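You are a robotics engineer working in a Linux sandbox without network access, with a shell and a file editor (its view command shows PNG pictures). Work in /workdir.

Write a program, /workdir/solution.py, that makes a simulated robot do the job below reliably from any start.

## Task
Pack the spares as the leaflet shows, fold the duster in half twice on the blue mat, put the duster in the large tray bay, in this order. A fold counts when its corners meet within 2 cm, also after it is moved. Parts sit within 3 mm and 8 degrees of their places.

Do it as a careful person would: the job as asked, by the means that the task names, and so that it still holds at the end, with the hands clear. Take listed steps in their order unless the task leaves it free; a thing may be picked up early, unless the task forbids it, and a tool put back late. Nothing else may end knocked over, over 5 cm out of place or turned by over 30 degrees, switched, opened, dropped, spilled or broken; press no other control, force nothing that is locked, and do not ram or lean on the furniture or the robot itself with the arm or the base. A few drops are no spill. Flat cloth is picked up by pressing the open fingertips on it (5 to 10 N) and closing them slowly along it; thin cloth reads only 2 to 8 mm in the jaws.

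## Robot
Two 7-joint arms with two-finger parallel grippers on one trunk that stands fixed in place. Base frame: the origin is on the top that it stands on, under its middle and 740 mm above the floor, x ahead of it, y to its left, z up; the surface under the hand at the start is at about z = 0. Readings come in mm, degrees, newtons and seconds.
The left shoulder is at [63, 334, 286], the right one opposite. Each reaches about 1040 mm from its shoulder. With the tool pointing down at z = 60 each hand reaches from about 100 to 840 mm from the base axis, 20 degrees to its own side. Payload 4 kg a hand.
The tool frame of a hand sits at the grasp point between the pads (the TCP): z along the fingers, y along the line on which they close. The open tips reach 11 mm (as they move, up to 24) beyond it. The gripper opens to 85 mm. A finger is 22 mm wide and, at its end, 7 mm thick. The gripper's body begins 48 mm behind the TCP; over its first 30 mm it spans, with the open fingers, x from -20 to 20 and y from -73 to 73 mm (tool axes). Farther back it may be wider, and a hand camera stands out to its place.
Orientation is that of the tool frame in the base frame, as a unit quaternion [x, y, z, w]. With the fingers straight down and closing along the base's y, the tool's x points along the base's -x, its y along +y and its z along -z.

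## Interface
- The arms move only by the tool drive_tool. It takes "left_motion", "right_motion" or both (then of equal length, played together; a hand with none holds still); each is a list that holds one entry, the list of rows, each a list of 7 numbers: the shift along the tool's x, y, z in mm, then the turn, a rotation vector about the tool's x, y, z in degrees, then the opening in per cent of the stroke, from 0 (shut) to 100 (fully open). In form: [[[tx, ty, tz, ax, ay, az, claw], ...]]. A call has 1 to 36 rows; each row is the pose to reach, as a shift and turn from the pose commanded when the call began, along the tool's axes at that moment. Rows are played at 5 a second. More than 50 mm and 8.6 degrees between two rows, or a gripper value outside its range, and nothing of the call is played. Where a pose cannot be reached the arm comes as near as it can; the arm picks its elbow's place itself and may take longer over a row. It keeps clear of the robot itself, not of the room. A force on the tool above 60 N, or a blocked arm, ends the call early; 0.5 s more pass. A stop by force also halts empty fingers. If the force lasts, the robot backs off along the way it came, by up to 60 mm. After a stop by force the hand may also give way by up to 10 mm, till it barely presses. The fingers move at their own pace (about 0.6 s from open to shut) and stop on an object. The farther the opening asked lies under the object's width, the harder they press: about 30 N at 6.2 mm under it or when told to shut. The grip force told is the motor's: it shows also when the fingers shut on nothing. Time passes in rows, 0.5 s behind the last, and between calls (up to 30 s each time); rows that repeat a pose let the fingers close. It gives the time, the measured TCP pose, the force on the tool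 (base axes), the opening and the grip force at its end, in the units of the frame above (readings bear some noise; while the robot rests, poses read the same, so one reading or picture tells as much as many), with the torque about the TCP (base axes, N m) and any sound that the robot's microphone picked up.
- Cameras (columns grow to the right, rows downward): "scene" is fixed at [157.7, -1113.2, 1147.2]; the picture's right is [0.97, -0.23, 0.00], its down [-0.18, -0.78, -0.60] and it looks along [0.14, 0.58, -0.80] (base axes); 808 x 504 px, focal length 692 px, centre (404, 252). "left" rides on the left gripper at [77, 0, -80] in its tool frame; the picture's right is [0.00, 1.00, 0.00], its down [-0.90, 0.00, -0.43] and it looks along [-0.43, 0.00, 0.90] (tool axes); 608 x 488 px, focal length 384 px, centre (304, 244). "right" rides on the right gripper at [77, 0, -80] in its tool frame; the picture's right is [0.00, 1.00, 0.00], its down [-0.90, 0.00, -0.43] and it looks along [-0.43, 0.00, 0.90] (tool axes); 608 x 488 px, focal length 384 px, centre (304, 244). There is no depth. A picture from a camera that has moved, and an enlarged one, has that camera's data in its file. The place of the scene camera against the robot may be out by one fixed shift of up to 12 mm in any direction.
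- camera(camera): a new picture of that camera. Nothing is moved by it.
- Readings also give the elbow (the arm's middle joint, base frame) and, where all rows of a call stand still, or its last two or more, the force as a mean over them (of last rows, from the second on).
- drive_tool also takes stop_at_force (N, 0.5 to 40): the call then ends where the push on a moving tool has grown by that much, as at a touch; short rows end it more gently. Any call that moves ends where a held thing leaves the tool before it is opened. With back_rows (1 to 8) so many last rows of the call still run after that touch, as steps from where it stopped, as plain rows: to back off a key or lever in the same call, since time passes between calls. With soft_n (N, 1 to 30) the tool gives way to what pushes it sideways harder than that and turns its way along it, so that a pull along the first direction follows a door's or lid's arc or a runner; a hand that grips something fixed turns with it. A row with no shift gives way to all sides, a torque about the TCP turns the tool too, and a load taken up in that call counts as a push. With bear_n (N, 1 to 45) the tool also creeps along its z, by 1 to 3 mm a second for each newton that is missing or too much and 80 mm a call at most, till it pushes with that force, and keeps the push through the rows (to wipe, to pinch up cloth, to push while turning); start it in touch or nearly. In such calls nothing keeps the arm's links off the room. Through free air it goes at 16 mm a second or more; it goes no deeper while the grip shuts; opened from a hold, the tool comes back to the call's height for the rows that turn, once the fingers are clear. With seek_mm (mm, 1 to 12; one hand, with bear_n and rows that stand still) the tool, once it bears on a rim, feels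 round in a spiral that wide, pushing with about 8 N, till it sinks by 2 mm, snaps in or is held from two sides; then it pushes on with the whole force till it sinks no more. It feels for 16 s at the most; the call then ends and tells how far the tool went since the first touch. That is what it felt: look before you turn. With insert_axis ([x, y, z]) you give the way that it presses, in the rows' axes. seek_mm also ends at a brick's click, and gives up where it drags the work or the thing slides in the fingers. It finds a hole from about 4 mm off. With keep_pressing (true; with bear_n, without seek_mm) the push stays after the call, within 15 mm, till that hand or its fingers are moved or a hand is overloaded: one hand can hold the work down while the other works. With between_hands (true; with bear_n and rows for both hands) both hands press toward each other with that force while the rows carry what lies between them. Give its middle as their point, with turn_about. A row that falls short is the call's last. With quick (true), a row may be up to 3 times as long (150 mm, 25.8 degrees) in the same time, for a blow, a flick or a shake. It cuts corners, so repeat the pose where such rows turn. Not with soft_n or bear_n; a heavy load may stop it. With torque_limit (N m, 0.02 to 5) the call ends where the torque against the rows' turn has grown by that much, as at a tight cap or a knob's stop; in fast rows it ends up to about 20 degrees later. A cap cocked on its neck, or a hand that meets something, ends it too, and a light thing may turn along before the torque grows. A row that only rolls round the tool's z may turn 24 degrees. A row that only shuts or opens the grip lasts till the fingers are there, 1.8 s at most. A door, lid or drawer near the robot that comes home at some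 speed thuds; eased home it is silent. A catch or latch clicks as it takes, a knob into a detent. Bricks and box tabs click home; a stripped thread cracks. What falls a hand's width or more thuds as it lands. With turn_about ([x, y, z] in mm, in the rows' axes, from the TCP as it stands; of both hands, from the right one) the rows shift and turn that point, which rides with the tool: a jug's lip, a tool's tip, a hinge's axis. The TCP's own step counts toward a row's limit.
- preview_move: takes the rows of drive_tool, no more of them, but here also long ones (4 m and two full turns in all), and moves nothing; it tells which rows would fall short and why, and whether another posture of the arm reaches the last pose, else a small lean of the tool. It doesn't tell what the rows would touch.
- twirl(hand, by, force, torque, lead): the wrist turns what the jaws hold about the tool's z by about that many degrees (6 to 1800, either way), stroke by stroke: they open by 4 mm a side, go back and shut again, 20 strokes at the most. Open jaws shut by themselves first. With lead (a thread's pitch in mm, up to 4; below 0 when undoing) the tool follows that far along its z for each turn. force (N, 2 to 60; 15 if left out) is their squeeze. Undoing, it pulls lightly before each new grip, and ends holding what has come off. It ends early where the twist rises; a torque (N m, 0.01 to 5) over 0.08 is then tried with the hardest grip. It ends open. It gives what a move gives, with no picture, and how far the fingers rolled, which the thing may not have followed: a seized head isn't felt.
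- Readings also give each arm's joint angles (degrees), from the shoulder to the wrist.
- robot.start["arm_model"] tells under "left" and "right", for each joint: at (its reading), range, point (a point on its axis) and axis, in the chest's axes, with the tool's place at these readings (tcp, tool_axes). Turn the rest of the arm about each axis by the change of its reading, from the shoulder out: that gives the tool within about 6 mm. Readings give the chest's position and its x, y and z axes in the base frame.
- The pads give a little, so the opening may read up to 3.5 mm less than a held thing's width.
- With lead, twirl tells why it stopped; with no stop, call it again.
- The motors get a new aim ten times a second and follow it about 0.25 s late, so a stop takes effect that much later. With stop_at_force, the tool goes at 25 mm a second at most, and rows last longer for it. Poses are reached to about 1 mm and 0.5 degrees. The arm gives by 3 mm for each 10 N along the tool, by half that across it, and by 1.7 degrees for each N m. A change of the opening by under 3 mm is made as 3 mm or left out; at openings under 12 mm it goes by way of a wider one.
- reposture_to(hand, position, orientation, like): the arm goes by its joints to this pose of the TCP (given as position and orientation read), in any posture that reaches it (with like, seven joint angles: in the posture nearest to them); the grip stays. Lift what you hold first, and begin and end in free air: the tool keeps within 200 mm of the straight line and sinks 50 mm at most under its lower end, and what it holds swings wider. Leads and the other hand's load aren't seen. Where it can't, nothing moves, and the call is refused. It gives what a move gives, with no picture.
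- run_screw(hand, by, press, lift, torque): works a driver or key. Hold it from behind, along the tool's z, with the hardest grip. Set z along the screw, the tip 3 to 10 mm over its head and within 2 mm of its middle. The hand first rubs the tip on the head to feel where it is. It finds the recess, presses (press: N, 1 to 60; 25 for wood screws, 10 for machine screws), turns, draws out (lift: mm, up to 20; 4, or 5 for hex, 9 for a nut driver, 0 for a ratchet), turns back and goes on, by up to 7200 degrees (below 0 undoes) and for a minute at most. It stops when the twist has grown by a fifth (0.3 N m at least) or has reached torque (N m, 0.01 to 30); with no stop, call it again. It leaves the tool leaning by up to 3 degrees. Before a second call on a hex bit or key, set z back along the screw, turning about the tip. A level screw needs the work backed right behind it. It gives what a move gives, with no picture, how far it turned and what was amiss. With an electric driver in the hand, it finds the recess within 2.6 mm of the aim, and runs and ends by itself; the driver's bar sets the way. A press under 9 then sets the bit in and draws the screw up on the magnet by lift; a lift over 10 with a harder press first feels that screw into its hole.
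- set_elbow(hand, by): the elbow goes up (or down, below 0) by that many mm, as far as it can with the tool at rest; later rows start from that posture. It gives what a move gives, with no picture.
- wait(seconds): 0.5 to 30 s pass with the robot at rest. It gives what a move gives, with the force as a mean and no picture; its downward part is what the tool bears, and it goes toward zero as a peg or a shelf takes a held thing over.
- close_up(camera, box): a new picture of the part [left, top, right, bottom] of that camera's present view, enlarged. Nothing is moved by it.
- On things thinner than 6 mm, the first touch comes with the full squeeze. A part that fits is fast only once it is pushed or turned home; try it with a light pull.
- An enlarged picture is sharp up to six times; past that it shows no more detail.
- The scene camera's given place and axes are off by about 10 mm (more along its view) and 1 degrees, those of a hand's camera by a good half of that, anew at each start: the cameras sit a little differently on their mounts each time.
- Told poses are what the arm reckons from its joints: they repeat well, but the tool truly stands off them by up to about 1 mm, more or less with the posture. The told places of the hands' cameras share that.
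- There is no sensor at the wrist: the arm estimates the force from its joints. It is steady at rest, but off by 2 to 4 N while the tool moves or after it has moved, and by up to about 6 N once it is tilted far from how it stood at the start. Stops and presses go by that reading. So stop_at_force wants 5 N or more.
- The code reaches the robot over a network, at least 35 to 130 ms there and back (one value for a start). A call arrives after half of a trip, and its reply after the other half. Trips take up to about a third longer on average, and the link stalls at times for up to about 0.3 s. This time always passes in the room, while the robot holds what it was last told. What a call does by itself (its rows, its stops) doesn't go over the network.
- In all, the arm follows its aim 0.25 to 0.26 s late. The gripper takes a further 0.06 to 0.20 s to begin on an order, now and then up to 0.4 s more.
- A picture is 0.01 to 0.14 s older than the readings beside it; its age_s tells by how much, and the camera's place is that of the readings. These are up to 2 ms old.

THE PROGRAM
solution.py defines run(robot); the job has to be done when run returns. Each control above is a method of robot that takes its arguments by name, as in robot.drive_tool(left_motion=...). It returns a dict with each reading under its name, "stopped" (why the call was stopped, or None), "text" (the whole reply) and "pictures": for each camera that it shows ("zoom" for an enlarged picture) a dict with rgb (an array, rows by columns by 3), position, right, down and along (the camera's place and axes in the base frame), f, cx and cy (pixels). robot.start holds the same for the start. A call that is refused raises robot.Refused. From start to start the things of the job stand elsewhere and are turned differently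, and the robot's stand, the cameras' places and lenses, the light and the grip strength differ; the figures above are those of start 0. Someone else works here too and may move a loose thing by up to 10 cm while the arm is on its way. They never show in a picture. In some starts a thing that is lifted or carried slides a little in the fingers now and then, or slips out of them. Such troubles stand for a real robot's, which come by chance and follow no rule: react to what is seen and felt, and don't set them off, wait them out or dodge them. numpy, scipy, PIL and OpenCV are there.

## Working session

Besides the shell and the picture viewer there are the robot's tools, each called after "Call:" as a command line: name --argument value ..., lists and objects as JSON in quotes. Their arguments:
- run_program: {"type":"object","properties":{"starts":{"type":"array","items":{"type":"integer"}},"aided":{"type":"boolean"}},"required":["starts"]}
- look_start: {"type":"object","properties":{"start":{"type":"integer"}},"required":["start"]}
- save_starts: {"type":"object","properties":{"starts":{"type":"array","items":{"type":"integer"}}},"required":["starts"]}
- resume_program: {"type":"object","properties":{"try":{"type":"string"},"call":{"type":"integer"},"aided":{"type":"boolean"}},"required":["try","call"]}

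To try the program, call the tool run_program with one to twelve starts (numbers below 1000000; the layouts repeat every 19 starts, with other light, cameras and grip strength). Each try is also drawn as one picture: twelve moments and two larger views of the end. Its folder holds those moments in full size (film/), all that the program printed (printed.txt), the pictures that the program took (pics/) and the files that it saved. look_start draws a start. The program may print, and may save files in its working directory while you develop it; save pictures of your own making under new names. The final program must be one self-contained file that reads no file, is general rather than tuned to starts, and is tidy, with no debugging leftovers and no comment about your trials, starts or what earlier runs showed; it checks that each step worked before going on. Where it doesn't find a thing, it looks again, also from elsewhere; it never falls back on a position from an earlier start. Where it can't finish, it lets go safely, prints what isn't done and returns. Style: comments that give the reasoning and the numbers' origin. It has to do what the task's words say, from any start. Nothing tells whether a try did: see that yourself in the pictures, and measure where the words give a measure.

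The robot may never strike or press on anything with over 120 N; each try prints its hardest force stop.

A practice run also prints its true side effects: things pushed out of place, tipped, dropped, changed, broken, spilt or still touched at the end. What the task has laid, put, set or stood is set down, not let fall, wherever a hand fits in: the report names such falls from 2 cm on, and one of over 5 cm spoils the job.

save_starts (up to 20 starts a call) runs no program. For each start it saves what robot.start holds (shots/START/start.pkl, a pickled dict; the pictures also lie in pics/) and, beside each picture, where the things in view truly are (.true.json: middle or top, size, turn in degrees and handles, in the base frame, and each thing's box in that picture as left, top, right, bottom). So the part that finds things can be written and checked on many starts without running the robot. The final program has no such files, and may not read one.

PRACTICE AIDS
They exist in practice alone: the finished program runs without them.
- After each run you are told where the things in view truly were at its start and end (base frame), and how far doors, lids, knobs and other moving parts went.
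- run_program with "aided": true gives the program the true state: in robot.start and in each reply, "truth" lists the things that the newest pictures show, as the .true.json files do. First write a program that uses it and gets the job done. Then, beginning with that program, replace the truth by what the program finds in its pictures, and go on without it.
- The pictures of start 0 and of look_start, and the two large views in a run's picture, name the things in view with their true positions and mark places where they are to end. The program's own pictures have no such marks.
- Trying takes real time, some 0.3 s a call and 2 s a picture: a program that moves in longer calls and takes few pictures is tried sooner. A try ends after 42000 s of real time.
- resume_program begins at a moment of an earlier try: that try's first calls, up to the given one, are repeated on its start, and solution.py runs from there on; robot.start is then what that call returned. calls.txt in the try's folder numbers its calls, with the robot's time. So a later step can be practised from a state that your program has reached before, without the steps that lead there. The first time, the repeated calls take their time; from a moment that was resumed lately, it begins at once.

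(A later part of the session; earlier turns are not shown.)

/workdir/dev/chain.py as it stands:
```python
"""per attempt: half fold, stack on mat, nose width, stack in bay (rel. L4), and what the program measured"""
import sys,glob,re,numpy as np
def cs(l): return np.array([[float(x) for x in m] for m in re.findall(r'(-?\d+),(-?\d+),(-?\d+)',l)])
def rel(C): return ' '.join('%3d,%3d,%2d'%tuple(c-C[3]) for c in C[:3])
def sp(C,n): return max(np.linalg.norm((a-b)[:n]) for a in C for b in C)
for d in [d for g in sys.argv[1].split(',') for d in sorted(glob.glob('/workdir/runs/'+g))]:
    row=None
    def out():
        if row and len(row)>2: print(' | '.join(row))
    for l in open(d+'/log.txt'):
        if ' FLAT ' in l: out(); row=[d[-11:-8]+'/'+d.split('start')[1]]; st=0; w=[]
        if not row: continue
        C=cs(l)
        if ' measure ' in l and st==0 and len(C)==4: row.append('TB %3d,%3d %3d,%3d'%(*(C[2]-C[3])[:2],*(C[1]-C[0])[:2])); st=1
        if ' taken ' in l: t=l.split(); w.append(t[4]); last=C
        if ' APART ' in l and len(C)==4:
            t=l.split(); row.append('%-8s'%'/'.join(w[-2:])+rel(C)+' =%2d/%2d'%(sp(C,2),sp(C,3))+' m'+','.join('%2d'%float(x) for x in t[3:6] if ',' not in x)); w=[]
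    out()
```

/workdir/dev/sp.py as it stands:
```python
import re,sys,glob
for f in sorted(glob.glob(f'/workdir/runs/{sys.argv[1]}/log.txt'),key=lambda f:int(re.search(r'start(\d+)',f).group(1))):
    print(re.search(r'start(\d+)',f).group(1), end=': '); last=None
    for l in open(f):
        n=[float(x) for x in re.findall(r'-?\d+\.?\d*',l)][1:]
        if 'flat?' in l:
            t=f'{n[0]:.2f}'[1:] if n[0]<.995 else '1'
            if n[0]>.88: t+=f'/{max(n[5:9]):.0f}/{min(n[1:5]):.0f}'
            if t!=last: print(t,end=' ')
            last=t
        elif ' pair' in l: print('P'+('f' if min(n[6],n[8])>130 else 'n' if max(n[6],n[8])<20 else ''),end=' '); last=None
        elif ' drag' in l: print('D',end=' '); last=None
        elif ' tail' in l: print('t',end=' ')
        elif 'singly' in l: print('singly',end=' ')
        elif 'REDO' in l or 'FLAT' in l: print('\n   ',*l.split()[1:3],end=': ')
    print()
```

Call:
run_program --starts '[107,108,109,110,111,112,113,114,115,116,117,118]' --aided true

```text
start 107: the program ran to its end; ended at 918 s after 408 calls; force stops 0; side effects: none; picture: runs/201_start107/film.png
truly, at the start (base frame, mm): spares tray middle [354.0, -403.0, 12.0], turned -45.0 degrees; red wire nozzle middle [525.0, -610.0, 23.0], turned -6.0 degrees; yellow wire nozzle middle [372.0, -654.0, 23.0], turned -81.0 degrees; green wire nozzle middle [570.0, -536.0, 23.0], turned -37.0 degrees; spare sensor middle [568.0, -404.0, 23.0], turned -69.0 degrees; oil dropper middle [628.0, -465.0, 37.0], turned -70.0 degrees; grease pot middle [453.0, -645.0, 16.0], turned -52.0 degrees; test wire spool middle [482.0, -499.0, 17.0], turned -47.0 degrees; fuse pack middle [417.0, -584.0, 16.0], turned -64.0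 degrees; duster middle [148.0, -157.0, 23.0], its own corners [[51.0, -182.0, 16.0], [137.0, -205.0, 5.0], [158.0, -205.0, 18.0], [185.0, -83.0, 4.0]], 24% lying open; blue mat top [124.0, -166.0, 3.0], turned -45.0 degrees; large tray bay top [309.0, -448.0, 4.0], turned -45.0 degrees; leaflet middle [591.0, -110.0, 133.0], turned -61.0 degrees
truly, at the end (base frame, mm): spares tray middle [354.0, -403.0, 12.0], turned -45.0 degrees; red wire nozzle middle [525.0, -610.0, 23.0], turned -6.0 degrees; yellow wire nozzle middle [372.0, -654.0, 23.0], turned -81.0 degrees; green wire nozzle middle [570.0, -536.0, 23.0], turned -37.0 degrees; spare sensor middle [568.0, -404.0, 23.0], turned -69.0 degrees; oil dropper middle [628.0, -465.0, 37.0], turned -70.0 degrees; grease pot middle [453.0, -645.0, 16.0], turned -52.0 degrees; test wire spool middle [482.0, -499.0, 17.0], turned -47.0 degrees; fuse pack middle [417.0, -584.0, 16.0], turned -64.0 degrees; duster middle [244.0, -99.0, 8.0], its own corners [[376.0, -136.0, 14.0], [215.0, 14.0, 12.0], [197.0, 46.0, 3.0], [376.0, -138.0, 1.0]], 49% lying open; blue mat top [124.0, -166.0, 3.0], turned -45.0 degrees; large tray bay top [309.0, -448.0, 4.0], turned -45.0 degrees
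The duster is not folded neatly enough.
The duster is not folded neatly enough.
An attempt at the duster broke off: practice limit.
An attempt at the duster broke off: practice limit.
An attempt at the duster broke off: practice limit.
An attempt at the duster broke off: practice limit.
Not done: the duster is not folded and put away (it does not lie in the bay with its corners together).

start 108: the program ran to its end; ended at 917 s after 399 calls; force stops 0; side effects: none; picture: runs/201_start108/film.png
truly, at the start (base frame, mm): spares tray middle [354.0, -403.0, 12.0], turned -45.0 degrees; red wire nozzle middle [559.0, -437.0, 23.0], turned -19.0 degrees; yellow wire nozzle middle [373.0, -596.0, 23.0], turned -33.0 degrees; green wire nozzle middle [507.0, -633.0, 23.0], turned -28.0 degrees; spare sensor middle [578.0, -351.0, 23.0], turned -45.0 degrees; oil dropper middle [514.0, -552.0, 37.0], turned -20.0 degrees; grease pot middle [398.0, -645.0, 16.0], turned -48.0 degrees; test wire spool middle [493.0, -475.0, 17.0], turned -36.0 degrees; fuse pack middle [449.0, -601.0, 16.0], turned -58.0 degrees; duster middle [148.0, -157.0, 23.0], its own corners [[51.0, -182.0, 16.0], [137.0, -205.0, 5.0], [158.0, -205.0, 18.0], [185.0, -83.0, 4.0]], 24% lying open; blue mat top [124.0, -166.0, 3.0], turned -45.0 degrees; large tray bay top [309.0, -448.0, 4.0], turned -45.0 degrees; leaflet middle [603.0, -146.0, 133.0], turned -39.0 degrees
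truly, at the end (base frame, mm): spares tray middle [354.0, -403.0, 12.0], turned -45.0 degrees; red wire nozzle middle [559.0, -437.0, 23.0], turned -19.0 degrees; yellow wire nozzle middle [373.0, -596.0, 23.0], turned -33.0 degrees; green wire nozzle middle [507.0, -633.0, 23.0], turned -28.0 degrees; spare sensor middle [578.0, -351.0, 23.0], turned -45.0 degrees; oil dropper middle [514.0, -552.0, 37.0], turned -20.0 degrees; grease pot middle [398.0, -645.0, 16.0], turned -48.0 degrees; test wire spool middle [493.0, -475.0, 17.0], turned -36.0 degrees; fuse pack middle [449.0, -601.0, 16.0], turned -58.0 degrees; duster middle [178.0, -135.0, 7.0], its own corners [[366.0, -113.0, 8.0], [199.0, -316.0, 6.0], [33.0, -127.0, 4.0], [142.0, 39.0, 19.0]], 89% lying open; blue mat top [124.0, -166.0, 3.0], turned -45.0 degrees; large tray bay top [309.0, -448.0, 4.0], turned -45.0 degrees; leaflet middle [603.0, -146.0, 133.0], turned -39.0 degrees
The duster is not folded neatly enough.
An attempt at the duster broke off: practice limit.
An attempt at the duster broke off: practice limit.
An attempt at the duster broke off: practice limit.
An attempt at the duster broke off: practice limit.
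Not done: the duster is not folded and put away (it does not lie in the bay with its corners together).

start 109: the program ran to its end; ended at 776 s after 352 calls; force stops 0; side effects: none; picture: runs/201_start109/film.png
truly, at the start (base frame, mm): spares tray middle [354.0, -403.0, 12.0], turned -45.0 degrees; red wire nozzle middle [533.0, -618.0, 23.0], turned -32.0 degrees; yellow wire nozzle middle [360.0, -636.0, 23.0], turned -33.0 degrees; green wire nozzle middle [491.0, -592.0, 23.0], turned -45.0 degrees; spare sensor middle [532.0, -480.0, 23.0], turned -50.0 degrees; oil dropper middle [661.0, -452.0, 37.0], turned -53.0 degrees; grease pot middle [431.0, -642.0, 16.0], turned -54.0 degrees; test wire spool middle [595.0, -417.0, 17.0], turned -19.0 degrees; fuse pack middle [493.0, -501.0, 16.0], turned -59.0 degrees; duster middle [148.0, -157.0, 23.0], its own corners [[51.0, -182.0, 16.0], [137.0, -205.0, 5.0], [158.0, -205.0, 18.0], [185.0, -83.0, 4.0]], 24% lying open; blue mat top [124.0, -166.0, 3.0], turned -45.0 degrees; large tray bay top [309.0, -448.0, 4.0], turned -45.0 degrees; leaflet middle [593.0, -137.0, 133.0], turned -58.0 degrees
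truly, at the end (base frame, mm): spares tray middle [354.0, -403.0, 12.0], turned -45.0 degrees; red wire nozzle middle [533.0, -618.0, 23.0], turned -32.0 degrees; yellow wire nozzle middle [360.0, -636.0, 23.0], turned -33.0 degrees; green wire nozzle middle [491.0, -592.0, 23.0], turned -45.0 degrees; spare sensor middle [532.0, -480.0, 23.0], turned -50.0 degrees; oil dropper middle [661.0, -452.0, 37.0], turned -53.0 degrees; grease pot middle [431.0, -642.0, 16.0], turned -54.0 degrees; test wire spool middle [595.0, -417.0, 17.0], turned -19.0 degrees; fuse pack middle [493.0, -501.0, 16.0], turned -59.0 degrees; duster middle [334.0, -467.0, 9.0], its own corners [[333.0, -369.0, 5.0], [334.0, -370.0, 20.0], [334.0, -383.0, 5.0], [337.0, -384.0, 6.0]], 27% lying open; blue mat top [124.0, -166.0, 3.0], turned -45.0 degrees; large tray bay top [309.0, -448.0, 4.0], turned -45.0 degrees; leaflet middle [593.0, -137.0, 133.0], turned -58.0 degrees
The duster is not folded neatly enough.
Done: the spares are packed, and the folded duster lies in the bay.

start 110: the program ran to its end; ended at 636 s after 279 calls; force stops 0; side effects: none; picture: runs/201_start110/film.png
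truly, at the start (base frame, mm): spares tray middle [354.0, -403.0, 12.0], turned -45.0 degrees; red wire nozzle middle [513.0, -630.0, 23.0], turned -35.0 degrees; yellow wire nozzle middle [381.0, -624.0, 23.0], turned -56.0 degrees; green wire nozzle middle [582.0, -563.0, 23.0], turned -51.0 degrees; spare sensor middle [600.0, -420.0, 23.0], turned -26.0 degrees; oil dropper middle [652.0, -438.0, 37.0], turned -16.0 degrees; grease pot middle [445.0, -651.0, 16.0], turned -62.0 degrees; test wire spool middle [493.0, -518.0, 17.0], turned -52.0 degrees; fuse pack middle [449.0, -560.0, 16.0], turned -26.0 degrees; duster middle [148.0, -157.0, 23.0], its own corners [[51.0, -182.0, 16.0], [137.0, -205.0, 5.0], [158.0, -205.0, 18.0], [185.0, -83.0, 4.0]], 24% lying open; blue mat top [124.0, -166.0, 3.0], turned -45.0 degrees; large tray bay top [309.0, -448.0, 4.0], turned -45.0 degrees; leaflet middle [580.0, -145.0, 133.0], turned -46.0 degrees
truly, at the end (base frame, mm): spares tray middle [354.0, -403.0, 12.0], turned -45.0 degrees; red wire nozzle middle [513.0, -630.0, 23.0], turned -35.0 degrees; yellow wire nozzle middle [381.0, -624.0, 23.0], turned -56.0 degrees; green wire nozzle middle [582.0, -563.0, 23.0], turned -51.0 degrees; spare sensor middle [600.0, -420.0, 23.0], turned -26.0 degrees; oil dropper middle [652.0, -438.0, 37.0], turned -16.0 degrees; grease pot middle [445.0, -651.0, 16.0], turned -62.0 degrees; test wire spool middle [493.0, -518.0, 17.0], turned -52.0 degrees; fuse pack middle [449.0, -560.0, 16.0], turned -26.0 degrees; duster middle [322.0, -462.0, 11.0], its own corners [[336.0, -380.0, 8.0], [325.0, -369.0, 11.0], [325.0, -368.0, 12.0], [306.0, -384.0, 11.0]], 25% lying open; blue mat top [124.0, -166.0, 3.0], turned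 -45.0 degrees; large tray bay top [309.0, -448.0, 4.0], turned -45.0 degrees; leaflet middle [581.0, -145.0, 133.0], turned -46.0 degrees
Done: the spares are packed, and the folded duster lies in the bay.

start 111: the program ran to its end; ended at 1106 s after 477 calls; force stops 0; side effects: none; picture: runs/201_start111/film.png
truly, at the start (base frame, mm): spares tray middle [354.0, -403.0, 12.0], turned -45.0 degrees; red wire nozzle middle [538.0, -580.0, 23.0], turned -46.0 degrees; yellow wire nozzle middle [400.0, -603.0, 23.0], turned -41.0 degrees; green wire nozzle middle [507.0, -629.0, 23.0], turned -16.0 degrees; spare sensor middle [611.0, -355.0, 23.0], turned -37.0 degrees; oil dropper middle [649.0, -449.0, 37.0], turned -8.0 degrees; grease pot middle [406.0, -674.0, 16.0], turned -32.0 degrees; test wire spool middle [490.0, -501.0, 17.0], turned -52.0 degrees; fuse pack middle [481.0, -567.0, 16.0], turned -61.0 degrees; duster middle [148.0, -157.0, 23.0], its own corners [[51.0, -182.0, 16.0], [137.0, -205.0, 5.0], [158.0, -205.0, 18.0], [185.0, -83.0, 4.0]], 24% lying open; blue mat top [124.0, -166.0, 3.0], turned -45.0 degrees; large tray bay top [309.0, -448.0, 4.0], turned -45.0 degrees; leaflet middle [603.0, -126.0, 133.0], turned -52.0 degrees
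truly, at the end (base frame, mm): spares tray middle [354.0, -403.0, 12.0], turned -45.0 degrees; red wire nozzle middle [538.0, -580.0, 23.0], turned -46.0 degrees; yellow wire nozzle middle [400.0, -603.0, 23.0], turned -41.0 degrees; green wire nozzle middle [507.0, -629.0, 23.0], turned -16.0 degrees; spare sensor middle [611.0, -355.0, 23.0], turned -37.0 degrees; oil dropper middle [649.0, -449.0, 37.0], turned -8.0 degrees; grease pot middle [406.0, -674.0, 16.0], turned -32.0 degrees; test wire spool middle [490.0, -501.0, 17.0], turned -52.0 degrees; fuse pack middle [481.0, -567.0, 16.0], turned -61.0 degrees; duster middle [328.0, -459.0, 10.0], its own corners [[336.0, -368.0, 15.0], [331.0, -371.0, 21.0], [326.0, -369.0, 8.0], [327.0, -370.0, 10.0]], 25% lying open; blue mat top [124.0, -166.0, 3.0], turned -45.0 degrees; large tray bay top [309.0, -448.0, 4.0], turned -45.0 degrees
The duster is not folded neatly enough.
Done: the spares are packed, and the folded duster lies in the bay.

start 112: the program ran to its end; ended at 997 s after 433 calls; force stops 0; side effects: none; picture: runs/201_start112/film.png
truly, at the start (base frame, mm): spares tray middle [389.0, -438.0, 12.0], turned -45.0 degrees; red wire nozzle middle [565.0, -654.0, 23.0], turned -68.0 degrees; yellow wire nozzle middle [430.0, -607.0, 23.0], turned -25.0 degrees; green wire nozzle middle [585.0, -617.0, 23.0], turned -65.0 degrees; spare sensor middle [617.0, -457.0, 23.0], turned -24.0 degrees; oil dropper middle [612.0, -565.0, 37.0], turned -26.0 degrees; grease pot middle [404.0, -663.0, 16.0], turned -78.0 degrees; test wire spool middle [542.0, -519.0, 17.0], turned -28.0 degrees; fuse pack middle [501.0, -571.0, 16.0], turned -75.0 degrees; duster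 middle [184.0, -192.0, 23.0], its own corners [[86.0, -217.0, 16.0], [173.0, -241.0, 5.0], [193.0, -240.0, 18.0], [220.0, -118.0, 4.0]], 24% lying open; blue mat top [159.0, -202.0, 3.0], turned -45.0 degrees; large tray bay top [344.0, -483.0, 4.0], turned -45.0 degrees; leaflet middle [577.0, -175.0, 133.0], turned -51.0 degrees
truly, at the end (base frame, mm): spares tray middle [389.0, -438.0, 12.0], turned -45.0 degrees; red wire nozzle middle [565.0, -654.0, 23.0], turned -68.0 degrees; yellow wire nozzle middle [430.0, -607.0, 23.0], turned -25.0 degrees; green wire nozzle middle [585.0, -617.0, 23.0], turned -65.0 degrees; spare sensor middle [617.0, -457.0, 23.0], turned -24.0 degrees; oil dropper middle [612.0, -565.0, 37.0], turned -26.0 degrees; grease pot middle [404.0, -663.0, 16.0], turned -78.0 degrees; test wire spool middle [542.0, -519.0, 17.0], turned -28.0 degrees; fuse pack middle [501.0, -571.0, 16.0], turned -75.0 degrees; duster middle [260.0, -124.0, 11.0], its own corners [[197.0, -280.0, 15.0], [215.0, -110.0, 5.0], [239.0, -67.0, 15.0], [402.0, -165.0, 3.0]], 58% lying open; blue mat top [159.0, -202.0, 3.0], turned -45.0 degrees; large tray bay top [344.0, -483.0, 4.0], turned -45.0 degrees; leaflet middle [579.0, -174.0, 133.0], turned -51.0 degrees
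The duster is not folded neatly enough.
An attempt at the duster broke off: practice limit.
An attempt at the duster broke off: practice limit.
An attempt at the duster broke off: practice limit.
An attempt at the duster broke off: practice limit.
Not done: the duster is not folded and put away (it does not lie in the bay with its corners together).

start 113: the program ran to its end; ended at 922 s after 384 calls; force stops 0; side effects: none; picture: runs/201_start113/film.png
truly, at the start (base frame, mm): spares tray middle [354.0, -403.0, 12.0], turned -45.0 degrees; red wire nozzle middle [574.0, -561.0, 23.0], turned -42.0 degrees; yellow wire nozzle middle [394.0, -611.0, 23.0], turned -33.0 degrees; green wire nozzle middle [541.0, -606.0, 23.0], turned -32.0 degrees; spare sensor middle [604.0, -425.0, 23.0], turned -52.0 degrees; oil dropper middle [635.0, -475.0, 37.0], turned -31.0 degrees; grease pot middle [485.0, -641.0, 16.0], turned -74.0 degrees; test wire spool middle [503.0, -471.0, 17.0], turned -49.0 degrees; fuse pack middle [452.0, -533.0, 16.0], turned -23.0 degrees; duster middle [148.0, -157.0, 23.0], its own corners [[51.0, -182.0, 16.0], [137.0, -205.0, 5.0], [158.0, -205.0, 18.0], [185.0, -83.0, 4.0]], 24% lying open; blue mat top [124.0, -166.0, 3.0], turned -45.0 degrees; large tray bay top [309.0, -448.0, 4.0], turned -45.0 degrees; leaflet middle [594.0, -119.0, 133.0], turned -36.0 degrees
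truly, at the end (base frame, mm): spares tray middle [354.0, -403.0, 12.0], turned -45.0 degrees; red wire nozzle middle [574.0, -561.0, 23.0], turned -42.0 degrees; yellow wire nozzle middle [394.0, -611.0, 23.0], turned -33.0 degrees; green wire nozzle middle [541.0, -606.0, 23.0], turned -32.0 degrees; spare sensor middle [604.0, -425.0, 23.0], turned -52.0 degrees; oil dropper middle [635.0, -475.0, 37.0], turned -31.0 degrees; grease pot middle [485.0, -641.0, 16.0], turned -74.0 degrees; test wire spool middle [503.0, -471.0, 17.0], turned -49.0 degrees; fuse pack middle [452.0, -533.0, 16.0], turned -23.0 degrees; duster middle [224.0, -78.0, 5.0], its own corners [[398.0, -93.0, 1.0], [217.0, 92.0, 1.0], [34.0, -68.0, 10.0], [214.0, -261.0, 11.0]], 93% lying open; blue mat top [124.0, -166.0, 3.0], turned -45.0 degrees; large tray bay top [309.0, -448.0, 4.0], turned -45.0 degrees
The duster is not folded neatly enough.
An attempt at the duster broke off: practice limit.
An attempt at the duster broke off: practice limit.
An attempt at the duster broke off: practice limit.
An attempt at the duster broke off: practice limit.
Not done: the duster is not folded and put away (it does not lie in the bay with its corners together).

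start 114: the program ran to its end; ended at 923 s after 372 calls; force stops 0; side effects: none; picture: runs/201_start114/film.png
truly, at the start (base frame, mm): spares tray middle [389.0, -438.0, 12.0], turned -45.0 degrees; red wire nozzle middle [609.0, -462.0, 23.0], turned -26.0 degrees; yellow wire nozzle middle [434.0, -600.0, 23.0], turned -18.0 degrees; green wire nozzle middle [576.0, -572.0, 23.0], turned -57.0 degrees; spare sensor middle [660.0, -409.0, 23.0], turned -68.0 degrees; oil dropper middle [600.0, -630.0, 37.0], turned -82.0 degrees; grease pot middle [522.0, -691.0, 16.0], turned -14.0 degrees; test wire spool middle [541.0, -516.0, 17.0], turned -57.0 degrees; fuse pack middle [498.0, -552.0, 16.0], turned -34.0 degrees; duster middle [184.0, -192.0, 23.0], its own corners [[86.0, -217.0, 16.0], [173.0, -241.0, 5.0], [193.0, -240.0, 18.0], [220.0, -118.0, 4.0]], 24% lying open; blue mat top [159.0, -201.0, 3.0], turned -45.0 degrees; large tray bay top [344.0, -483.0, 4.0], turned -45.0 degrees; leaflet middle [567.0, -94.0, 133.0], turned -63.0 degrees
truly, at the end (base frame, mm): spares tray middle [389.0, -438.0, 12.0], turned -45.0 degrees; red wire nozzle middle [609.0, -462.0, 23.0], turned -26.0 degrees; yellow wire nozzle middle [434.0, -600.0, 23.0], turned -18.0 degrees; green wire nozzle middle [576.0, -572.0, 23.0], turned -57.0 degrees; spare sensor middle [660.0, -409.0, 23.0], turned -68.0 degrees; oil dropper middle [600.0, -630.0, 37.0], turned -82.0 degrees; grease pot middle [522.0, -691.0, 16.0], turned -14.0 degrees; test wire spool middle [541.0, -516.0, 17.0], turned -57.0 degrees; fuse pack middle [498.0, -552.0, 16.0], turned -34.0 degrees; duster middle [237.0, -171.0, 8.0], its own corners [[417.0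, -141.0, 8.0], [240.0, -349.0, 11.0], [72.0, -166.0, 12.0], [273.0, -68.0, 31.0]], 72% lying open; blue mat top [159.0, -201.0, 3.0], turned -45.0 degrees; large tray bay top [344.0, -483.0, 4.0], turned -45.0 degrees
An attempt at the duster broke off: practice limit.
An attempt at the duster broke off: practice limit.
An attempt at the duster broke off: practice limit.
An attempt at the duster broke off: practice limit.
Not done: the duster is not folded and put away (it does not lie in the bay with its corners together).

start 115: the program ran to its end; ended at 904 s after 405 calls; force stops 0; side effects: none; picture: runs/201_start115/film.png
truly, at the start (base frame, mm): spares tray middle [354.0, -403.0, 12.0], turned -45.0 degrees; red wire nozzle middle [577.0, -396.0, 23.0], turned -83.0 degrees; yellow wire nozzle middle [415.0, -602.0, 23.0], turned -61.0 degrees; green wire nozzle middle [588.0, -547.0, 23.0], turned -43.0 degrees; spare sensor middle [564.0, -450.0, 23.0], turned -37.0 degrees; oil dropper middle [628.0, -462.0, 37.0], turned -27.0 degrees; grease pot middle [480.0, -595.0, 16.0], turned -67.0 degrees; test wire spool middle [499.0, -496.0, 17.0], turned -12.0 degrees; fuse pack middle [359.0, -629.0, 16.0], turned -25.0 degrees; duster middle [148.0, -157.0, 23.0], its own corners [[51.0, -182.0, 16.0], [137.0, -205.0, 5.0], [158.0, -205.0, 18.0], [185.0, -83.0, 4.0]], 24% lying open; blue mat top [124.0, -166.0, 3.0], turned -45.0 degrees; large tray bay top [309.0, -448.0, 4.0], turned -45.0 degrees; leaflet middle [586.0, -112.0, 133.0], turned -34.0 degrees
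truly, at the end (base frame, mm): spares tray middle [354.0, -403.0, 12.0], turned -45.0 degrees; red wire nozzle middle [577.0, -396.0, 23.0], turned -83.0 degrees; yellow wire nozzle middle [415.0, -602.0, 23.0], turned -61.0 degrees; green wire nozzle middle [588.0, -547.0, 23.0], turned -43.0 degrees; spare sensor middle [564.0, -450.0, 23.0], turned -37.0 degrees; oil dropper middle [628.0, -462.0, 37.0], turned -27.0 degrees; grease pot middle [480.0, -595.0, 16.0], turned -67.0 degrees; test wire spool middle [499.0, -496.0, 17.0], turned -12.0 degrees; fuse pack middle [359.0, -629.0, 16.0], turned -25.0 degrees; duster middle [182.0, -128.0, 6.0], its own corners [[180.0, 58.0, 17.0], [362.0, -131.0, 4.0], [189.0, -292.0, 4.0], [14.0, -118.0, 4.0]], 94% lying open; blue mat top [124.0, -166.0, 3.0], turned -45.0 degrees; large tray bay top [309.0, -448.0, 4.0], turned -45.0 degrees
The duster is not folded neatly enough.
An attempt at the duster broke off: practice limit.
An attempt at the duster broke off: practice limit.
An attempt at the duster broke off: practice limit.
An attempt at the duster broke off: practice limit.
Not done: the duster is not folded and put away (it does not lie in the bay with its corners together).

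start 116: the program ran to its end; ended at 913 s after 390 calls; force stops 0; side effects: none; picture: runs/201_start116/film.png
truly, at the start (base frame, mm): spares tray middle [389.0, -438.0, 12.0], turned -45.0 degrees; red wire nozzle middle [576.0, -645.0, 23.0], turned -29.0 degrees; yellow wire nozzle middle [417.0, -675.0, 23.0], turned -8.0 degrees; green wire nozzle middle [534.0, -682.0, 23.0], turned -29.0 degrees; spare sensor middle [573.0, -487.0, 23.0], turned -34.0 degrees; oil dropper middle [662.0, -529.0, 37.0], turned -29.0 degrees; grease pot middle [477.0, -666.0, 16.0], turned -54.0 degrees; test wire spool middle [530.0, -533.0, 17.0], turned -51.0 degrees; fuse pack middle [505.0, -614.0, 16.0], turned -10.0 degrees; duster middle [184.0, -192.0, 23.0], its own corners [[86.0, -217.0, 16.0], [173.0, -241.0, 5.0], [193.0, -240.0, 18.0], [220.0, -118.0, 4.0]], 24% lying open; blue mat top [159.0, -202.0, 3.0], turned -45.0 degrees; large tray bay top [344.0, -483.0, 4.0], turned -45.0 degrees; leaflet middle [563.0, -163.0, 133.0], turned -52.0 degrees
truly, at the end (base frame, mm): spares tray middle [389.0, -438.0, 12.0], turned -45.0 degrees; red wire nozzle middle [576.0, -645.0, 23.0], turned -29.0 degrees; yellow wire nozzle middle [417.0, -675.0, 23.0], turned -8.0 degrees; green wire nozzle middle [534.0, -682.0, 23.0], turned -29.0 degrees; spare sensor middle [573.0, -487.0, 23.0], turned -34.0 degrees; oil dropper middle [662.0, -529.0, 37.0], turned -29.0 degrees; grease pot middle [477.0, -666.0, 16.0], turned -54.0 degrees; test wire spool middle [530.0, -533.0, 17.0], turned -51.0 degrees; fuse pack middle [505.0, -614.0, 16.0], turned -10.0 degrees; duster middle [217.0, -160.0, 6.0], its own corners [[407.0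, -163.0, 1.0], [208.0, -329.0, 26.0], [25.0, -157.0, 4.0], [215.0, 9.0, 13.0]], 93% lying open; blue mat top [159.0, -202.0, 3.0], turned -45.0 degrees; large tray bay top [344.0, -483.0, 4.0], turned -45.0 degrees; leaflet middle [567.0, -161.0, 133.0], turned -53.0 degrees
The duster is not folded neatly enough.
An attempt at the duster broke off: practice limit.
An attempt at the duster broke off: practice limit.
An attempt at the duster broke off: practice limit.
An attempt at the duster broke off: practice limit.
Not done: the duster is not folded and put away (it does not lie in the bay with its corners together).

start 117: the program ran to its end; ended at 970 s after 416 calls; force stops 0; side effects: none; picture: runs/201_start117/film.png
truly, at the start (base frame, mm): spares tray middle [389.0, -438.0, 12.0], turned -45.0 degrees; red wire nozzle middle [581.0, -627.0, 23.0], turned -62.0 degrees; yellow wire nozzle middle [387.0, -651.0, 23.0], turned -61.0 degrees; green wire nozzle middle [572.0, -583.0, 23.0], turned -32.0 degrees; spare sensor middle [640.0, -463.0, 23.0], turned -20.0 degrees; oil dropper middle [648.0, -558.0, 37.0], turned -32.0 degrees; grease pot middle [454.0, -704.0, 16.0], turned -15.0 degrees; test wire spool middle [543.0, -535.0, 17.0], turned -78.0 degrees; fuse pack middle [472.0, -638.0, 16.0], turned -56.0 degrees; duster middle [184.0, -192.0, 23.0], its own corners [[86.0, -217.0, 16.0], [173.0, -241.0, 5.0], [193.0, -240.0, 18.0], [220.0, -118.0, 4.0]], 24% lying open; blue mat top [159.0, -201.0, 3.0], turned -45.0 degrees; large tray bay top [344.0, -483.0, 4.0], turned -45.0 degrees; leaflet middle [614.0, -139.0, 133.0], turned -54.0 degrees
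truly, at the end (base frame, mm): spares tray middle [389.0, -438.0, 12.0], turned -45.0 degrees; red wire nozzle middle [581.0, -627.0, 23.0], turned -62.0 degrees; yellow wire nozzle middle [387.0, -651.0, 23.0], turned -61.0 degrees; green wire nozzle middle [572.0, -583.0, 23.0], turned -32.0 degrees; spare sensor middle [640.0, -463.0, 23.0], turned -20.0 degrees; oil dropper middle [648.0, -558.0, 37.0], turned -32.0 degrees; grease pot middle [454.0, -704.0, 16.0], turned -15.0 degrees; test wire spool middle [543.0, -535.0, 17.0], turned -78.0 degrees; fuse pack middle [472.0, -638.0, 16.0], turned -56.0 degrees; duster middle [254.0, -91.0, 14.0], its own corners [[285.0, -12.0, 1.0], [165.0, -208.0, 14.0], [417.0, -154.0, 7.0], [204.0, -96.0, 6.0]], 43% lying open; blue mat top [159.0, -201.0, 3.0], turned -45.0 degrees; large tray bay top [344.0, -483.0, 4.0], turned -45.0 degrees; leaflet middle [614.0, -139.0, 133.0], turned -54.0 degrees
The duster is not folded neatly enough.
The duster is not folded neatly enough.
An attempt at the duster broke off: practice limit.
An attempt at the duster broke off: practice limit.
An attempt at the duster broke off: practice limit.
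An attempt at the duster broke off: practice limit.
Not done: the duster is not folded and put away (it does not lie in the bay with its corners together).

start 118: the program ran to its end; ended at 915 s after 376 calls; force stops 0; side effects: none; picture: runs/201_start118/film.png
truly, at the start (base frame, mm): spares tray middle [354.0, -403.0, 12.0], turned -45.0 degrees; red wire nozzle middle [575.0, -557.0, 23.0], turned -39.0 degrees; yellow wire nozzle middle [421.0, -592.0, 23.0], turned -28.0 degrees; green wire nozzle middle [384.0, -618.0, 23.0], turned -31.0 degrees; spare sensor middle [600.0, -440.0, 23.0], turned -41.0 degrees; oil dropper middle [596.0, -509.0, 37.0], turned -61.0 degrees; grease pot middle [436.0, -653.0, 16.0], turned -19.0 degrees; test wire spool middle [504.0, -490.0, 17.0], turned -46.0 degrees; fuse pack middle [447.0, -523.0, 16.0], turned -40.0 degrees; duster middle [148.0, -157.0, 23.0], its own corners [[51.0, -182.0, 16.0], [137.0, -205.0, 5.0], [158.0, -205.0, 18.0], [185.0, -83.0, 4.0]], 24% lying open; blue mat top [124.0, -166.0, 3.0], turned -45.0 degrees; large tray bay top [309.0, -448.0, 4.0], turned -45.0 degrees; leaflet middle [580.0, -166.0, 133.0], turned -54.0 degrees
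truly, at the end (base frame, mm): spares tray middle [354.0, -403.0, 12.0], turned -45.0 degrees; red wire nozzle middle [575.0, -557.0, 23.0], turned -39.0 degrees; yellow wire nozzle middle [421.0, -592.0, 23.0], turned -28.0 degrees; green wire nozzle middle [384.0, -618.0, 23.0], turned -31.0 degrees; spare sensor middle [600.0, -440.0, 23.0], turned -41.0 degrees; oil dropper middle [596.0, -509.0, 37.0], turned -61.0 degrees; grease pot middle [436.0, -653.0, 16.0], turned -19.0 degrees; test wire spool middle [504.0, -490.0, 17.0], turned -46.0 degrees; fuse pack middle [447.0, -523.0, 16.0], turned -40.0 degrees; duster middle [164.0, -129.0, 6.0], its own corners [[172.0, -319.0, 4.0], [348.0, -115.0, 18.0], [152.0, 55.0, 8.0], [-10.0, -156.0, 20.0]], 92% lying open; blue mat top [124.0, -166.0, 3.0], turned -45.0 degrees; large tray bay top [309.0, -448.0, 4.0], turned -45.0 degrees; leaflet middle [580.0, -166.0, 133.0], turned -54.0 degrees
The duster is not folded neatly enough.
An attempt at the duster broke off: practice limit.
An attempt at the duster broke off: practice limit.
An attempt at the duster broke off: practice limit.
An attempt at the duster broke off: practice limit.
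Not done: the duster is not folded and put away (it does not lie in the bay with its corners together).
```

```bash
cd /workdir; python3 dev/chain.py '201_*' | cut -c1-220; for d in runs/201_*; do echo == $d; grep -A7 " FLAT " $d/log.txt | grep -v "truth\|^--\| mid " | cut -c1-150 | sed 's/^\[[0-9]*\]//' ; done
```

```text
01_/107 | TB  -9, -1  -9,  7 | 3.2      -8,  4,15 -11,  2,14 -11, -1, 0 =11/17 m 5, 1
01_/107 | TB  19,  1   7,-12 | 6.7      -4,  6,10   0,-17, 0   6,  1, 8 =23/25 m 5, 5
01_/108 | TB -15, -2  -7,  0 | 5.1     -26,  4, 7 -26,  5,-1 -14, -4, 0 =26/27 m 8,13 | 10.9     -7, 12, 6  -9,  9, 1   3,  2, 1 =14/15 m 2, 1, 5
01_/109 | TB   1, -2  -1, 10 | 5.6      -7, -7, 4 -19,  3, 0  -6, -2, 1 =19/19 m 8,15
01_/109 | TB   6,  2   2,  3 | 4        -8,  7,18 -13,  4, 0   1,  2, 0 =14/20 m 4,11 | 7.3      -9, 10,15 -11, 10, 0   3,  2, 1 =16/20 m 2, 3,12
01_/110 | TB  -5,  9  -6,  3 | 5.2     -15,  3, 2 -16, -4, 1  -1,  3, 2 =16/16 m 5,11 | 7.5       2, 25, 1   3, 24, 0  18, 24,-3 =30/30 m 0, 4, 5
01_/111 | TB   2,  6   8, 10 | 5.3      -1, -6, 5 -25, -1,14   2,  8, 0 =28/31 m 4,24
01_/111 | TB   8, 14   5,  2 | 5.3      -5,  2,11   5, 10, 8   2,  2, 1 =12/13 m 7,15 | 7.9       5,  3,13   7,  8, 7   2,  0, 2 =10/14 m 5, 9,14
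01_/113 | TB   3,  1   2,  6 | 3.2      -7, -5,28 -19,  9, 1  -1,  1, 2 =21/32 m 5,16
01_/115 | TB   2,  0  -5,  1 | 3.6       0,  4,21  -4, 11, 0   4,  2, 4 =12/22 m 8,11
01_/116 | TB   8,  1   8,  7 | 6        -8,  0,13 -13,  2, 4   6,  4, 6 =19/19 m 2,11 | 6.4      -1,  0,14 -14,  2, 5   5,  3, 6 =19/19 m10,10,10
01_/117 | TB  13, -4   5, 11 | 8.4/3.1  -6,  6, 6 -18,-20, 9  -6,-16,-1 =28/28 m 6,27
== runs/201_start107
  FLAT 318 143,-65,10 168,208,1 -98,235,1 -124,-26,4 |385
   plumb True True 14
   pinched ('l', 28, 1.9) ('r', 28, 1.9)
   held 1.9 1.9
  measure [279.8 136.6 273.1 136.5] [7.6 5.9 3.2 0.6] 5.57 True 171,152,4 162,159,4 -109,157,4 -100,158,4 |281
  FLAT 595 159,-54,5 179,215,4 -87,231,15 -115,-32,4 |384
   plumb True True 3.5
   pinched ('l', 28, 5.6) ('r', 28, 1.9)
   held 1.9 1.9
  measure [285.9 136.  274.8 132.8] [11.1  7.5  2.   3.2] 9.48 True 166,148,14 173,136,13 -90,152,21 -109,151,15 |283
== runs/201_start108
  FLAT 408 168,-65,7 160,206,10 -107,200,18 -95,-65,4 |382
   plumb True True 11
   pinched ('l', 28, 5.9) ('r', 28, 2.0)
   held 2 2
  measure [282.3 134.3 271.8 130.1] [ 1.9 10.4 11.8  0.6] 9.23 True 172,154,7 165,154,17 -107,142,26 -92,144,18 |279
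== runs/201_start109
  FLAT 183 143,-63,20 158,208,2 -118,210,1 -116,-47,4 |378
   plumb True True 11.5
   pinched ('l', 28, 2.0) ('r', 28, 2.0)
   held 2 2
  measure [273.9 138.1 269.6 136.8] [2.4 4.7 0.7 2.2] 3.91 True 170,151,4 169,161,18 -102,155,7 -103,157,5 |273
  FLAT 597 154,-55,14 158,217,5 -115,218,1 -113,-55,4 |384
   plumb True True 4
   pinched ('l', 28, 2.0) ('r', 28, 2.0)
   held 2 2
  measure [277.1 137.9 273.1 137.9] [3.4 5.4 0.5 1.5] 3.67 True 167,154,9 169,157,17 -101,157,6 -107,155,6 |276
== runs/201_start110
  FLAT 468 158,-69,4 148,208,14 -108,207,8 -112,-63,4 |384
   plumb True True 11
   pinched ('l', 28, 6.8) ('r', 28, 2.0)
   held 2 2
  measure [276.3 139.1 270.4 134.1] [5.6 4.8 1.5 1.8] 4.41 True 166,155,14 160,158,15 -104,158,16 -99,149,12 |270
== runs/201_start111
  FLAT 476 163,-65,4 160,199,1 -103,200,3 -108,-67,12 |377
   plumb True True 11.5
   pinched ('l', 28, 1.9) ('r', 29, 1.9)
   held 1.9 1.9
  measure [278.8 135.1 274.8 137.5] [7.  6.  1.5 0.2] 5.56 True 159,144,12 167,154,6 -106,155,9 -108,149,4 |276
  FLAT 901 158,-15,4 161,254,1 -107,256,1 -111,-16,4 |383
   plumb True True 0
   pinched ('l', 28, 1.9) ('r', 29, 1.9)
   held 1.9 1.9
  measure [278.3 135.4 275.9 138.5] [3.8 8.6 1.1 1.5] 6.18 True 169,152,9 174,154,10 -91,157,21 -99,143,18 |273
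== runs/201_start112
== runs/201_start113
  FLAT 444 157,-56,20 169,203,1 -104,210,3 -111,-66,10 |388
   plumb True True 10
   pinched ('l', 29, 2.0) ('r', 28, 2.0)
   held 2 2
  measure [277.6 138.8 275.3 135.4] [4.6 4.7 0.5 0.3] 3.89 True 170,151,4 172,157,7 -103,159,7 -106,158,4 |278
== runs/201_start114
== runs/201_start115
  FLAT 356 179,-63,17 157,206,12 -101,194,13 -92,-79,9 |380
   plumb True True 10
   pinched ('l', 28, 2.0) ('r', 28, 2.0)
   held 2 2
  measure [274.9 138.  276.2 137.9] [4.4 4.6 1.  2.7] 3.56 True 172,156,4 167,157,21 -99,156,17 -101,156,4 |274
== runs/201_start116
  FLAT 314 150,-59,6 150,204,1 -114,198,10 -114,-74,14 |383
   plumb True True 4.5
   pinched ('l', 29, 2.1) ('r', 28, 2.1)
   held 2.1 2.1
  measure [281.1 134.1 266.4 140.5] [10.3  7.3  0.5  0.8] 14.43 True 168,148,6 176,155,4 -93,155,16 -101,154,4 |277
== runs/201_start117
  FLAT 236 171,-42,4 170,217,1 -95,214,1 -105,-49,4 |382
   plumb True True 0
   pinched ('l', 29, 6.3) ('r', 28, 2.4)
   held 2.1 2.4
  measure [282.8 128.9 274.  140.9] [ 6.7 19.3  5.8  2.6] 19.32 True 161,157,6 173,157,6 -56,152,4 -114,137,12 |288
  FLAT 519 145,-50,4 147,221,1 -114,214,1 -129,-46,4 |384
   plumb True True 0
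   pinched ('l', 29, 5.6) ('r', 28, 2.1)
   pinched ('l', 28, 2.8) ('r', 29, 2.1)
   held 2.4 2.1
== runs/201_start118
```

```bash
cd /workdir && python3 dev/sp.py '201_*' | cut -c1-420; echo; python3 dev/sp.py '200_*' | cut -c1-420; grep "felt\|VERDICT" runs/201_*/log.txt | cut -c10-170
```

```text
107: .22 D t .19 D t .81 Pf .81 .87 Pf .87 Pf .87 .92/17/228 .99/10/262 1/10/262 
    FLAT 318: 
    REDO 423: .26 D t .47 P .52 .99/15/264 1/12/271 1/8/270 
    FLAT 595: 
    REDO 743: .26 D t .31 P .31 .50 P .52 
    REDO 918: 
    REDO 918: 
    REDO 918: 
    REDO 918: 
108: .22 D t .23 D t .51 P .61 .82 Pf .82 .87 Pn .87 .97/5/254 .96/7/246 Pf .96/7/246 .99/7/256 1/7/259 
    FLAT 408: 
    REDO 590: .24 D .14 D t .38 P .37 .39 P .40 .58 P .56 .92/9/234 
    REDO 917: 
    REDO 917: 
    REDO 917: 
    REDO 917: 
109: .22 D t .46 P .52 .96/16/262 .97/7/261 
    FLAT 183: 
    REDO 288: .27 D t .86 D t .45 P .47 .70 P .70 .96/17/262 .96/16/261 1/3/264 
    FLAT 597: 
110: .22 D t .39 P .44 .96/6/241 .93/6/231 Pf .93/6/231 singly t .44 P .44 .99/13/260 .99/14/260 1/10/270 1/11/271 P 1/11/271 .98/7/259 1/7/263 
    FLAT 468: 
111: .22 D t .45 P .46 .61 P .61 .97/22/257 .99/20/264 1/14/266 P 1/14/266 .97/13/260 .99/10/259 1/12/273 1/12/272 Pf 1/12/272 1/8/262 
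    FLAT 476: 
    REDO 588: .28 D t .35 D t .44 P .51 .93/21/254 .94/21/255 1/14/269 1/7/270 
    FLAT 901: 
112: .23 D t .67 P .67 .91/29/238 .89/30/249 .84 D t .52 P .53 .45 Pn .48 .53 D t .46 P .44 .68 D t .46 P .48 .90/19/241 .92/18/246 1/20/266 Pf 1/20/266 .88 D t .58 D t singly t 
    REDO 990: 
    REDO 997: 
    REDO 997: 
    REDO 997: 
    REDO 997: 
113: .22 D t .51 Pf .51 .43 D t .55 P .55 .93/9/251 .93/8/253 .96/8/255 Pf .96/8/255 1/12/258 1/6/258 1/6/270 
    FLAT 444: 
    REDO 561: .28 D t .33 P .33 .52 P .54 .74 P .74 .94/13/248 1/18/264 .99/22/266 .99/20/266 P .99/20/266 .99/21/266 .99/20/267 
    REDO 922: 
    REDO 922: 
    REDO 922: 
    REDO 922: 
114: .22 D t .42 Pf .41 .46 P .46 .60 P .60 .90/21/229 .91/20/234 .88 P .88 .95/14/260 .98/18/265 .93/28/240 .92/27/230 Pf .92/27/230 .99/20/266 .99/21/264 Pn .99/21/264 .97/22/239 .99/26/257 1/31/262 1/34/266 Pf 1/34/266 .99/20/267 1/12/267 1/13/269 .99/30/262 .97/46/263 P .97/46/263 .90/33/230 .92/33/229 P .92/33/229 
    REDO 923: 
    REDO 923: 
    REDO 923: 
    REDO 923: 
115: .23 D t singly t .41 P .43 .94/11/250 .94/10/250 .95/13/244 .95/11/244 Pf .95/11/244 1/13/263 1/9/262 
    FLAT 356: 
    REDO 474: .27 D .17 D .14 D t .38 Pf .40 singly t .45 D t .56 P .57 .92/14/252 
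    REDO 904: 
    REDO 904: 
    REDO 904: 
    REDO 904: 
116: .22 D t .45 P .48 .88 .87 P .87 .90/12/248 .95/11/254 .96/5/258 
    FLAT 314: 
    REDO 501: .22 D .14 D .19 D t .23 D t .40 Pf .41 .39 P .39 .86 Pn .86 .91/9/233 Pf .91/9/233 
    REDO 913: 
    REDO 913: 
    REDO 913: 
    REDO 913: 
117: .22 D t .53 P .56 .93/8/248 .95/6/249 Pf .95/6/249 .96/8/264 
    FLAT 236: 
    REDO 363: .89/10/216 Pn .89/10/216 .92/3/239 .93/2/238 Pf .93/2/238 .92/4/245 .97/4/260 
    FLAT 519: 
    REDO 688: .27 D t .32 P .32 .44 P .44 singly .25 D t 
    REDO 970: 
    REDO 970: 
    REDO 970: 
    REDO 970: 
118: .22 D t .23 D t .40 P .47 singly .29 P .29 .30 D t .43 P .42 .83 Pn .83 .86 Pf .86 .92/19/237 .89/21/244 .91/36/251 P .91/36/251 singly t .53 D t .43 P .60 .95/11/258 .96/14/260 .98/24/264 P .98/24/264 
    REDO 880: .95/12/258 
    REDO 915: 
    REDO 915: 
    REDO 915: 
    REDO 915: 

95: .22 D t .44 P .51 .99/12/261 1/11/261 1/11/263 1/12/263 Pf 1/12/263 .96/21/243 Pn .96/21/243 .98/11/258 .99/8/260 
    FLAT 351: 
    REDO 562: .26 D .22 D t .23 D t .23 D t .25 D t .15 D .14 D t .18 D t .15 D t .59 P .60 
    REDO 1020: 
    REDO 1020: 
    REDO 1020: 
    REDO 1020: 
96: .23 D t .45 P .47 .65 P .65 .95/7/257 .97/10/259 .97/8/259 
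    FLAT 267: 
    REDO 392: .29 D t .36 P .37 .46 P .45 .99/10/256 1/16/266 .98/28/259 1/36/272 Pn 1/36/272 .97/29/264 .96/13/258 .97/9/259 .98/9/258 
    FLAT 755: 
    REDO 877: .24 D t .32 P .32 .52 
    REDO 1015: 
    REDO 1015: 
    REDO 1015: 
    REDO 1015: 
97: .22 D t .41 Pf .42 .43 P .43 .80 Pf .80 .98/6/260 
    FLAT 267: 
    REDO 464: .25 D .23 D t .30 P .30 .63 P .63 .75 P .75 .96/19/258 .97/18/262 .99/18/261 .95/28/247 .87 Pf .87 .84 Pf .84 singly t .40 D t 
    REDO 1031: 
    REDO 1031: 
    REDO 1031: 
    REDO 1031: 
98: .23 D t .41 P .45 .76 Pf .76 .90/12/226 .91/8/220 Pf .91/8/220 singly .40 P .48 .46 D t .43 P .48 .86 Pf .86 .99/10/261 .99/11/261 1/7/272 
    FLAT 595: 
    REDO 704: .27 D t .28 D .22 D .27 D .22 D t .44 Pf .46 .56 
    REDO 1010: 
    REDO 1010: 
    REDO 1010: 
    REDO 1010: 
99: .21 D t .31 D t .46 P .49 .96/19/254 .99/17/260 .99/14/262 .99/14/263 Pf .99/14/263 .95/7/256 .96/10/265 .97/6/264 
    FLAT 375: 
    REDO 502: .27 D t .45 P .44 .45 P .47 .98/11/262 1/9/264 
    FLAT 731: 
    REDO 841: .28 D t .34 P .34 .44 P .42 
    REDO 1048: 
    REDO 1048: 
    REDO 1048: 
    REDO 1048: 
100: .22 D t .41 D t .56 P .60 .98/15/260 .99/19/262 .99/5/262 
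    FLAT 301: 
    REDO 523: .25 D .20 D t .49 P .49 .67 P .67 .93/14/249 .98/23/256 1/19/270 Pn 1/19/270 1/16/266 1/10/270 .99/12/263 .99/5/260 
    FLAT 889: 
    REDO 1017: 
    REDO 1021: 
    REDO 1021: 
    REDO 1021: 
    REDO 1021: 
101: .22 D t .44 P .47 .66 P .66 .96/11/253 .96/5/256 Pn .96/5/256 .96/9/254 .97/8/261 
    FLAT 336: 
    REDO 532: .22 D .24 D .24 D t .28 D t singly t .61 P .61 singly .32 P .32 .49 D t .51 P .48 
    REDO 1024: 
    REDO 1024: 
    REDO 1024: 
    REDO 1024: 
102: .22 D t .25 D t .43 P .52 .84 Pn .84 .97/15/247 Pf .97/15/247 1/20/270 1/12/271 P 1/12/271 .98/20/265 .99/23/268 1/23/269 Pf 1/23/269 .98/24/263 .98/17/263 .99/19/261 .95/30/253 .94/22/232 Pf .94/22/232 .99/22/265 .96/22/258 .97/23/263 .97/24/263 P .97/24/263 .99/23/265 .99/24/265 D .20 D t .21 D t 
    REDO 795: .41 D t singly t singly t .44 D t 
    REDO 1047: 
    REDO 1047: 
    REDO 1047: 
    REDO 1047: 
103: .22 D t .41 P .44 .96/8/256 Pf .96/8/256 singly .47 P .50 .47 D t .39 P .39 .84 Pn .84 .97/18/265 .98/7/265 
    FLAT 517: 
    REDO 614: .83 Pn .83 .97/13/257 .97/5/258 .97/4/252 Pf .97/4/252 1/8/270 
    FLAT 762: 
    REDO 923: .26 D t .33 
    REDO 1013: 
    REDO 1013: 
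    REDO 1013: 
    REDO 1013: 
104: .22 D t .36 Pf .39 .43 D t .47 P .50 .97/14/259 1/17/268 1/16/273 Pf 1/16/273 .94/19/256 .97/30/264 Pn .97/30/264 .98/26/259 .78 P .78 .96/12/249 .97/7/248 .99/7/255 Pf .99/7/255 .99/11/261 .99/14/259 1/9/267 1/10/266 
    FLAT 715: 
    REDO 811: .26 D t .41 P .43 .79 P .79 
    REDO 1016: 
    REDO 1016: 
    REDO 1016: 
    REDO 1016: 
105: .22 D t .42 D t .43 D t .52 P .53 .66 P .66 .98/10/249 Pn .98/10/249 1/20/260 Pf 1/20/260 singly .40 D t .43 D t .53 P .56 .95/11/255 .95/8/255 .95/6/262 
    FLAT 800: 
    REDO 944: .27 D t 
    REDO 1011: 
    REDO 1011: 
    REDO 1011: 
    REDO 1011: 
106: .22 D t .46 P .49 .96/11/253 .96/9/252 .97/10/255 .97/8/255 Pf .97/8/255 1/9/263 1/9/267 
    FLAT 283: 
    REDO 508: .23 D .12 D t .20 D t .30 D t .36 Pf .38 .42 P .46 .86 P .86 1/9/264 1/6/266 
    FLAT 882: 
    REDO 994: .87 Pn .87 
    REDO 1045: 
    REDO 1045: 
    REDO 1045: 
    REDO 1045: 
start107/log.txt:[190]   felt [-104.9  160.6] 3.5 3.8 -109,162,17 -112,160,16 -111,157,4 -100,158,4 |17
start107/log.txt:[336]   felt [-107.5  155.7] 4.1 4.4 -116,162,14 -111,140,7 -107,156,12 -111,154,7 |24
start108/log.txt:[232]   felt [-110.   147.8] 3.7 4 -121,158,12 -122,159,5 -110,148,6 -95,153,6 |27
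start108/log.txt:[259]  VERDICT True 590
start109/log.txt:[322]   felt [-105.9  160.7] 3.8 3.9 -120,164,18 -121,160,4 -105,157,5 -107,155,4 |21
start109/log.txt:[349]  VERDICT True 769
start110/log.txt:[249]   felt [-101.9  158.8] 3.7 3.6 -121,161,7 -122,156,7 -106,159,7 -106,156,5 |17
start110/log.txt:[276]  VERDICT True 629
start111/log.txt:[447]   felt [-104.8  152.3] 3.7 3.8 -107,159,15 -98,167,12 -101,159,6 -103,157,5 |13
start111/log.txt:[474]  VERDICT True 1098
start115/log.txt:[222]   felt [-101.   156.7] -0.1 0 -102,160,25 -106,167,4 -98,158,8 -102,156,4 |23
start116/log.txt:[188]   felt [-102.7  155.6] 3.9 3.9 -110,155,16 -116,156,7 -97,159,9 -102,155,4 |20
start116/log.txt:[216]  VERDICT True 501
```

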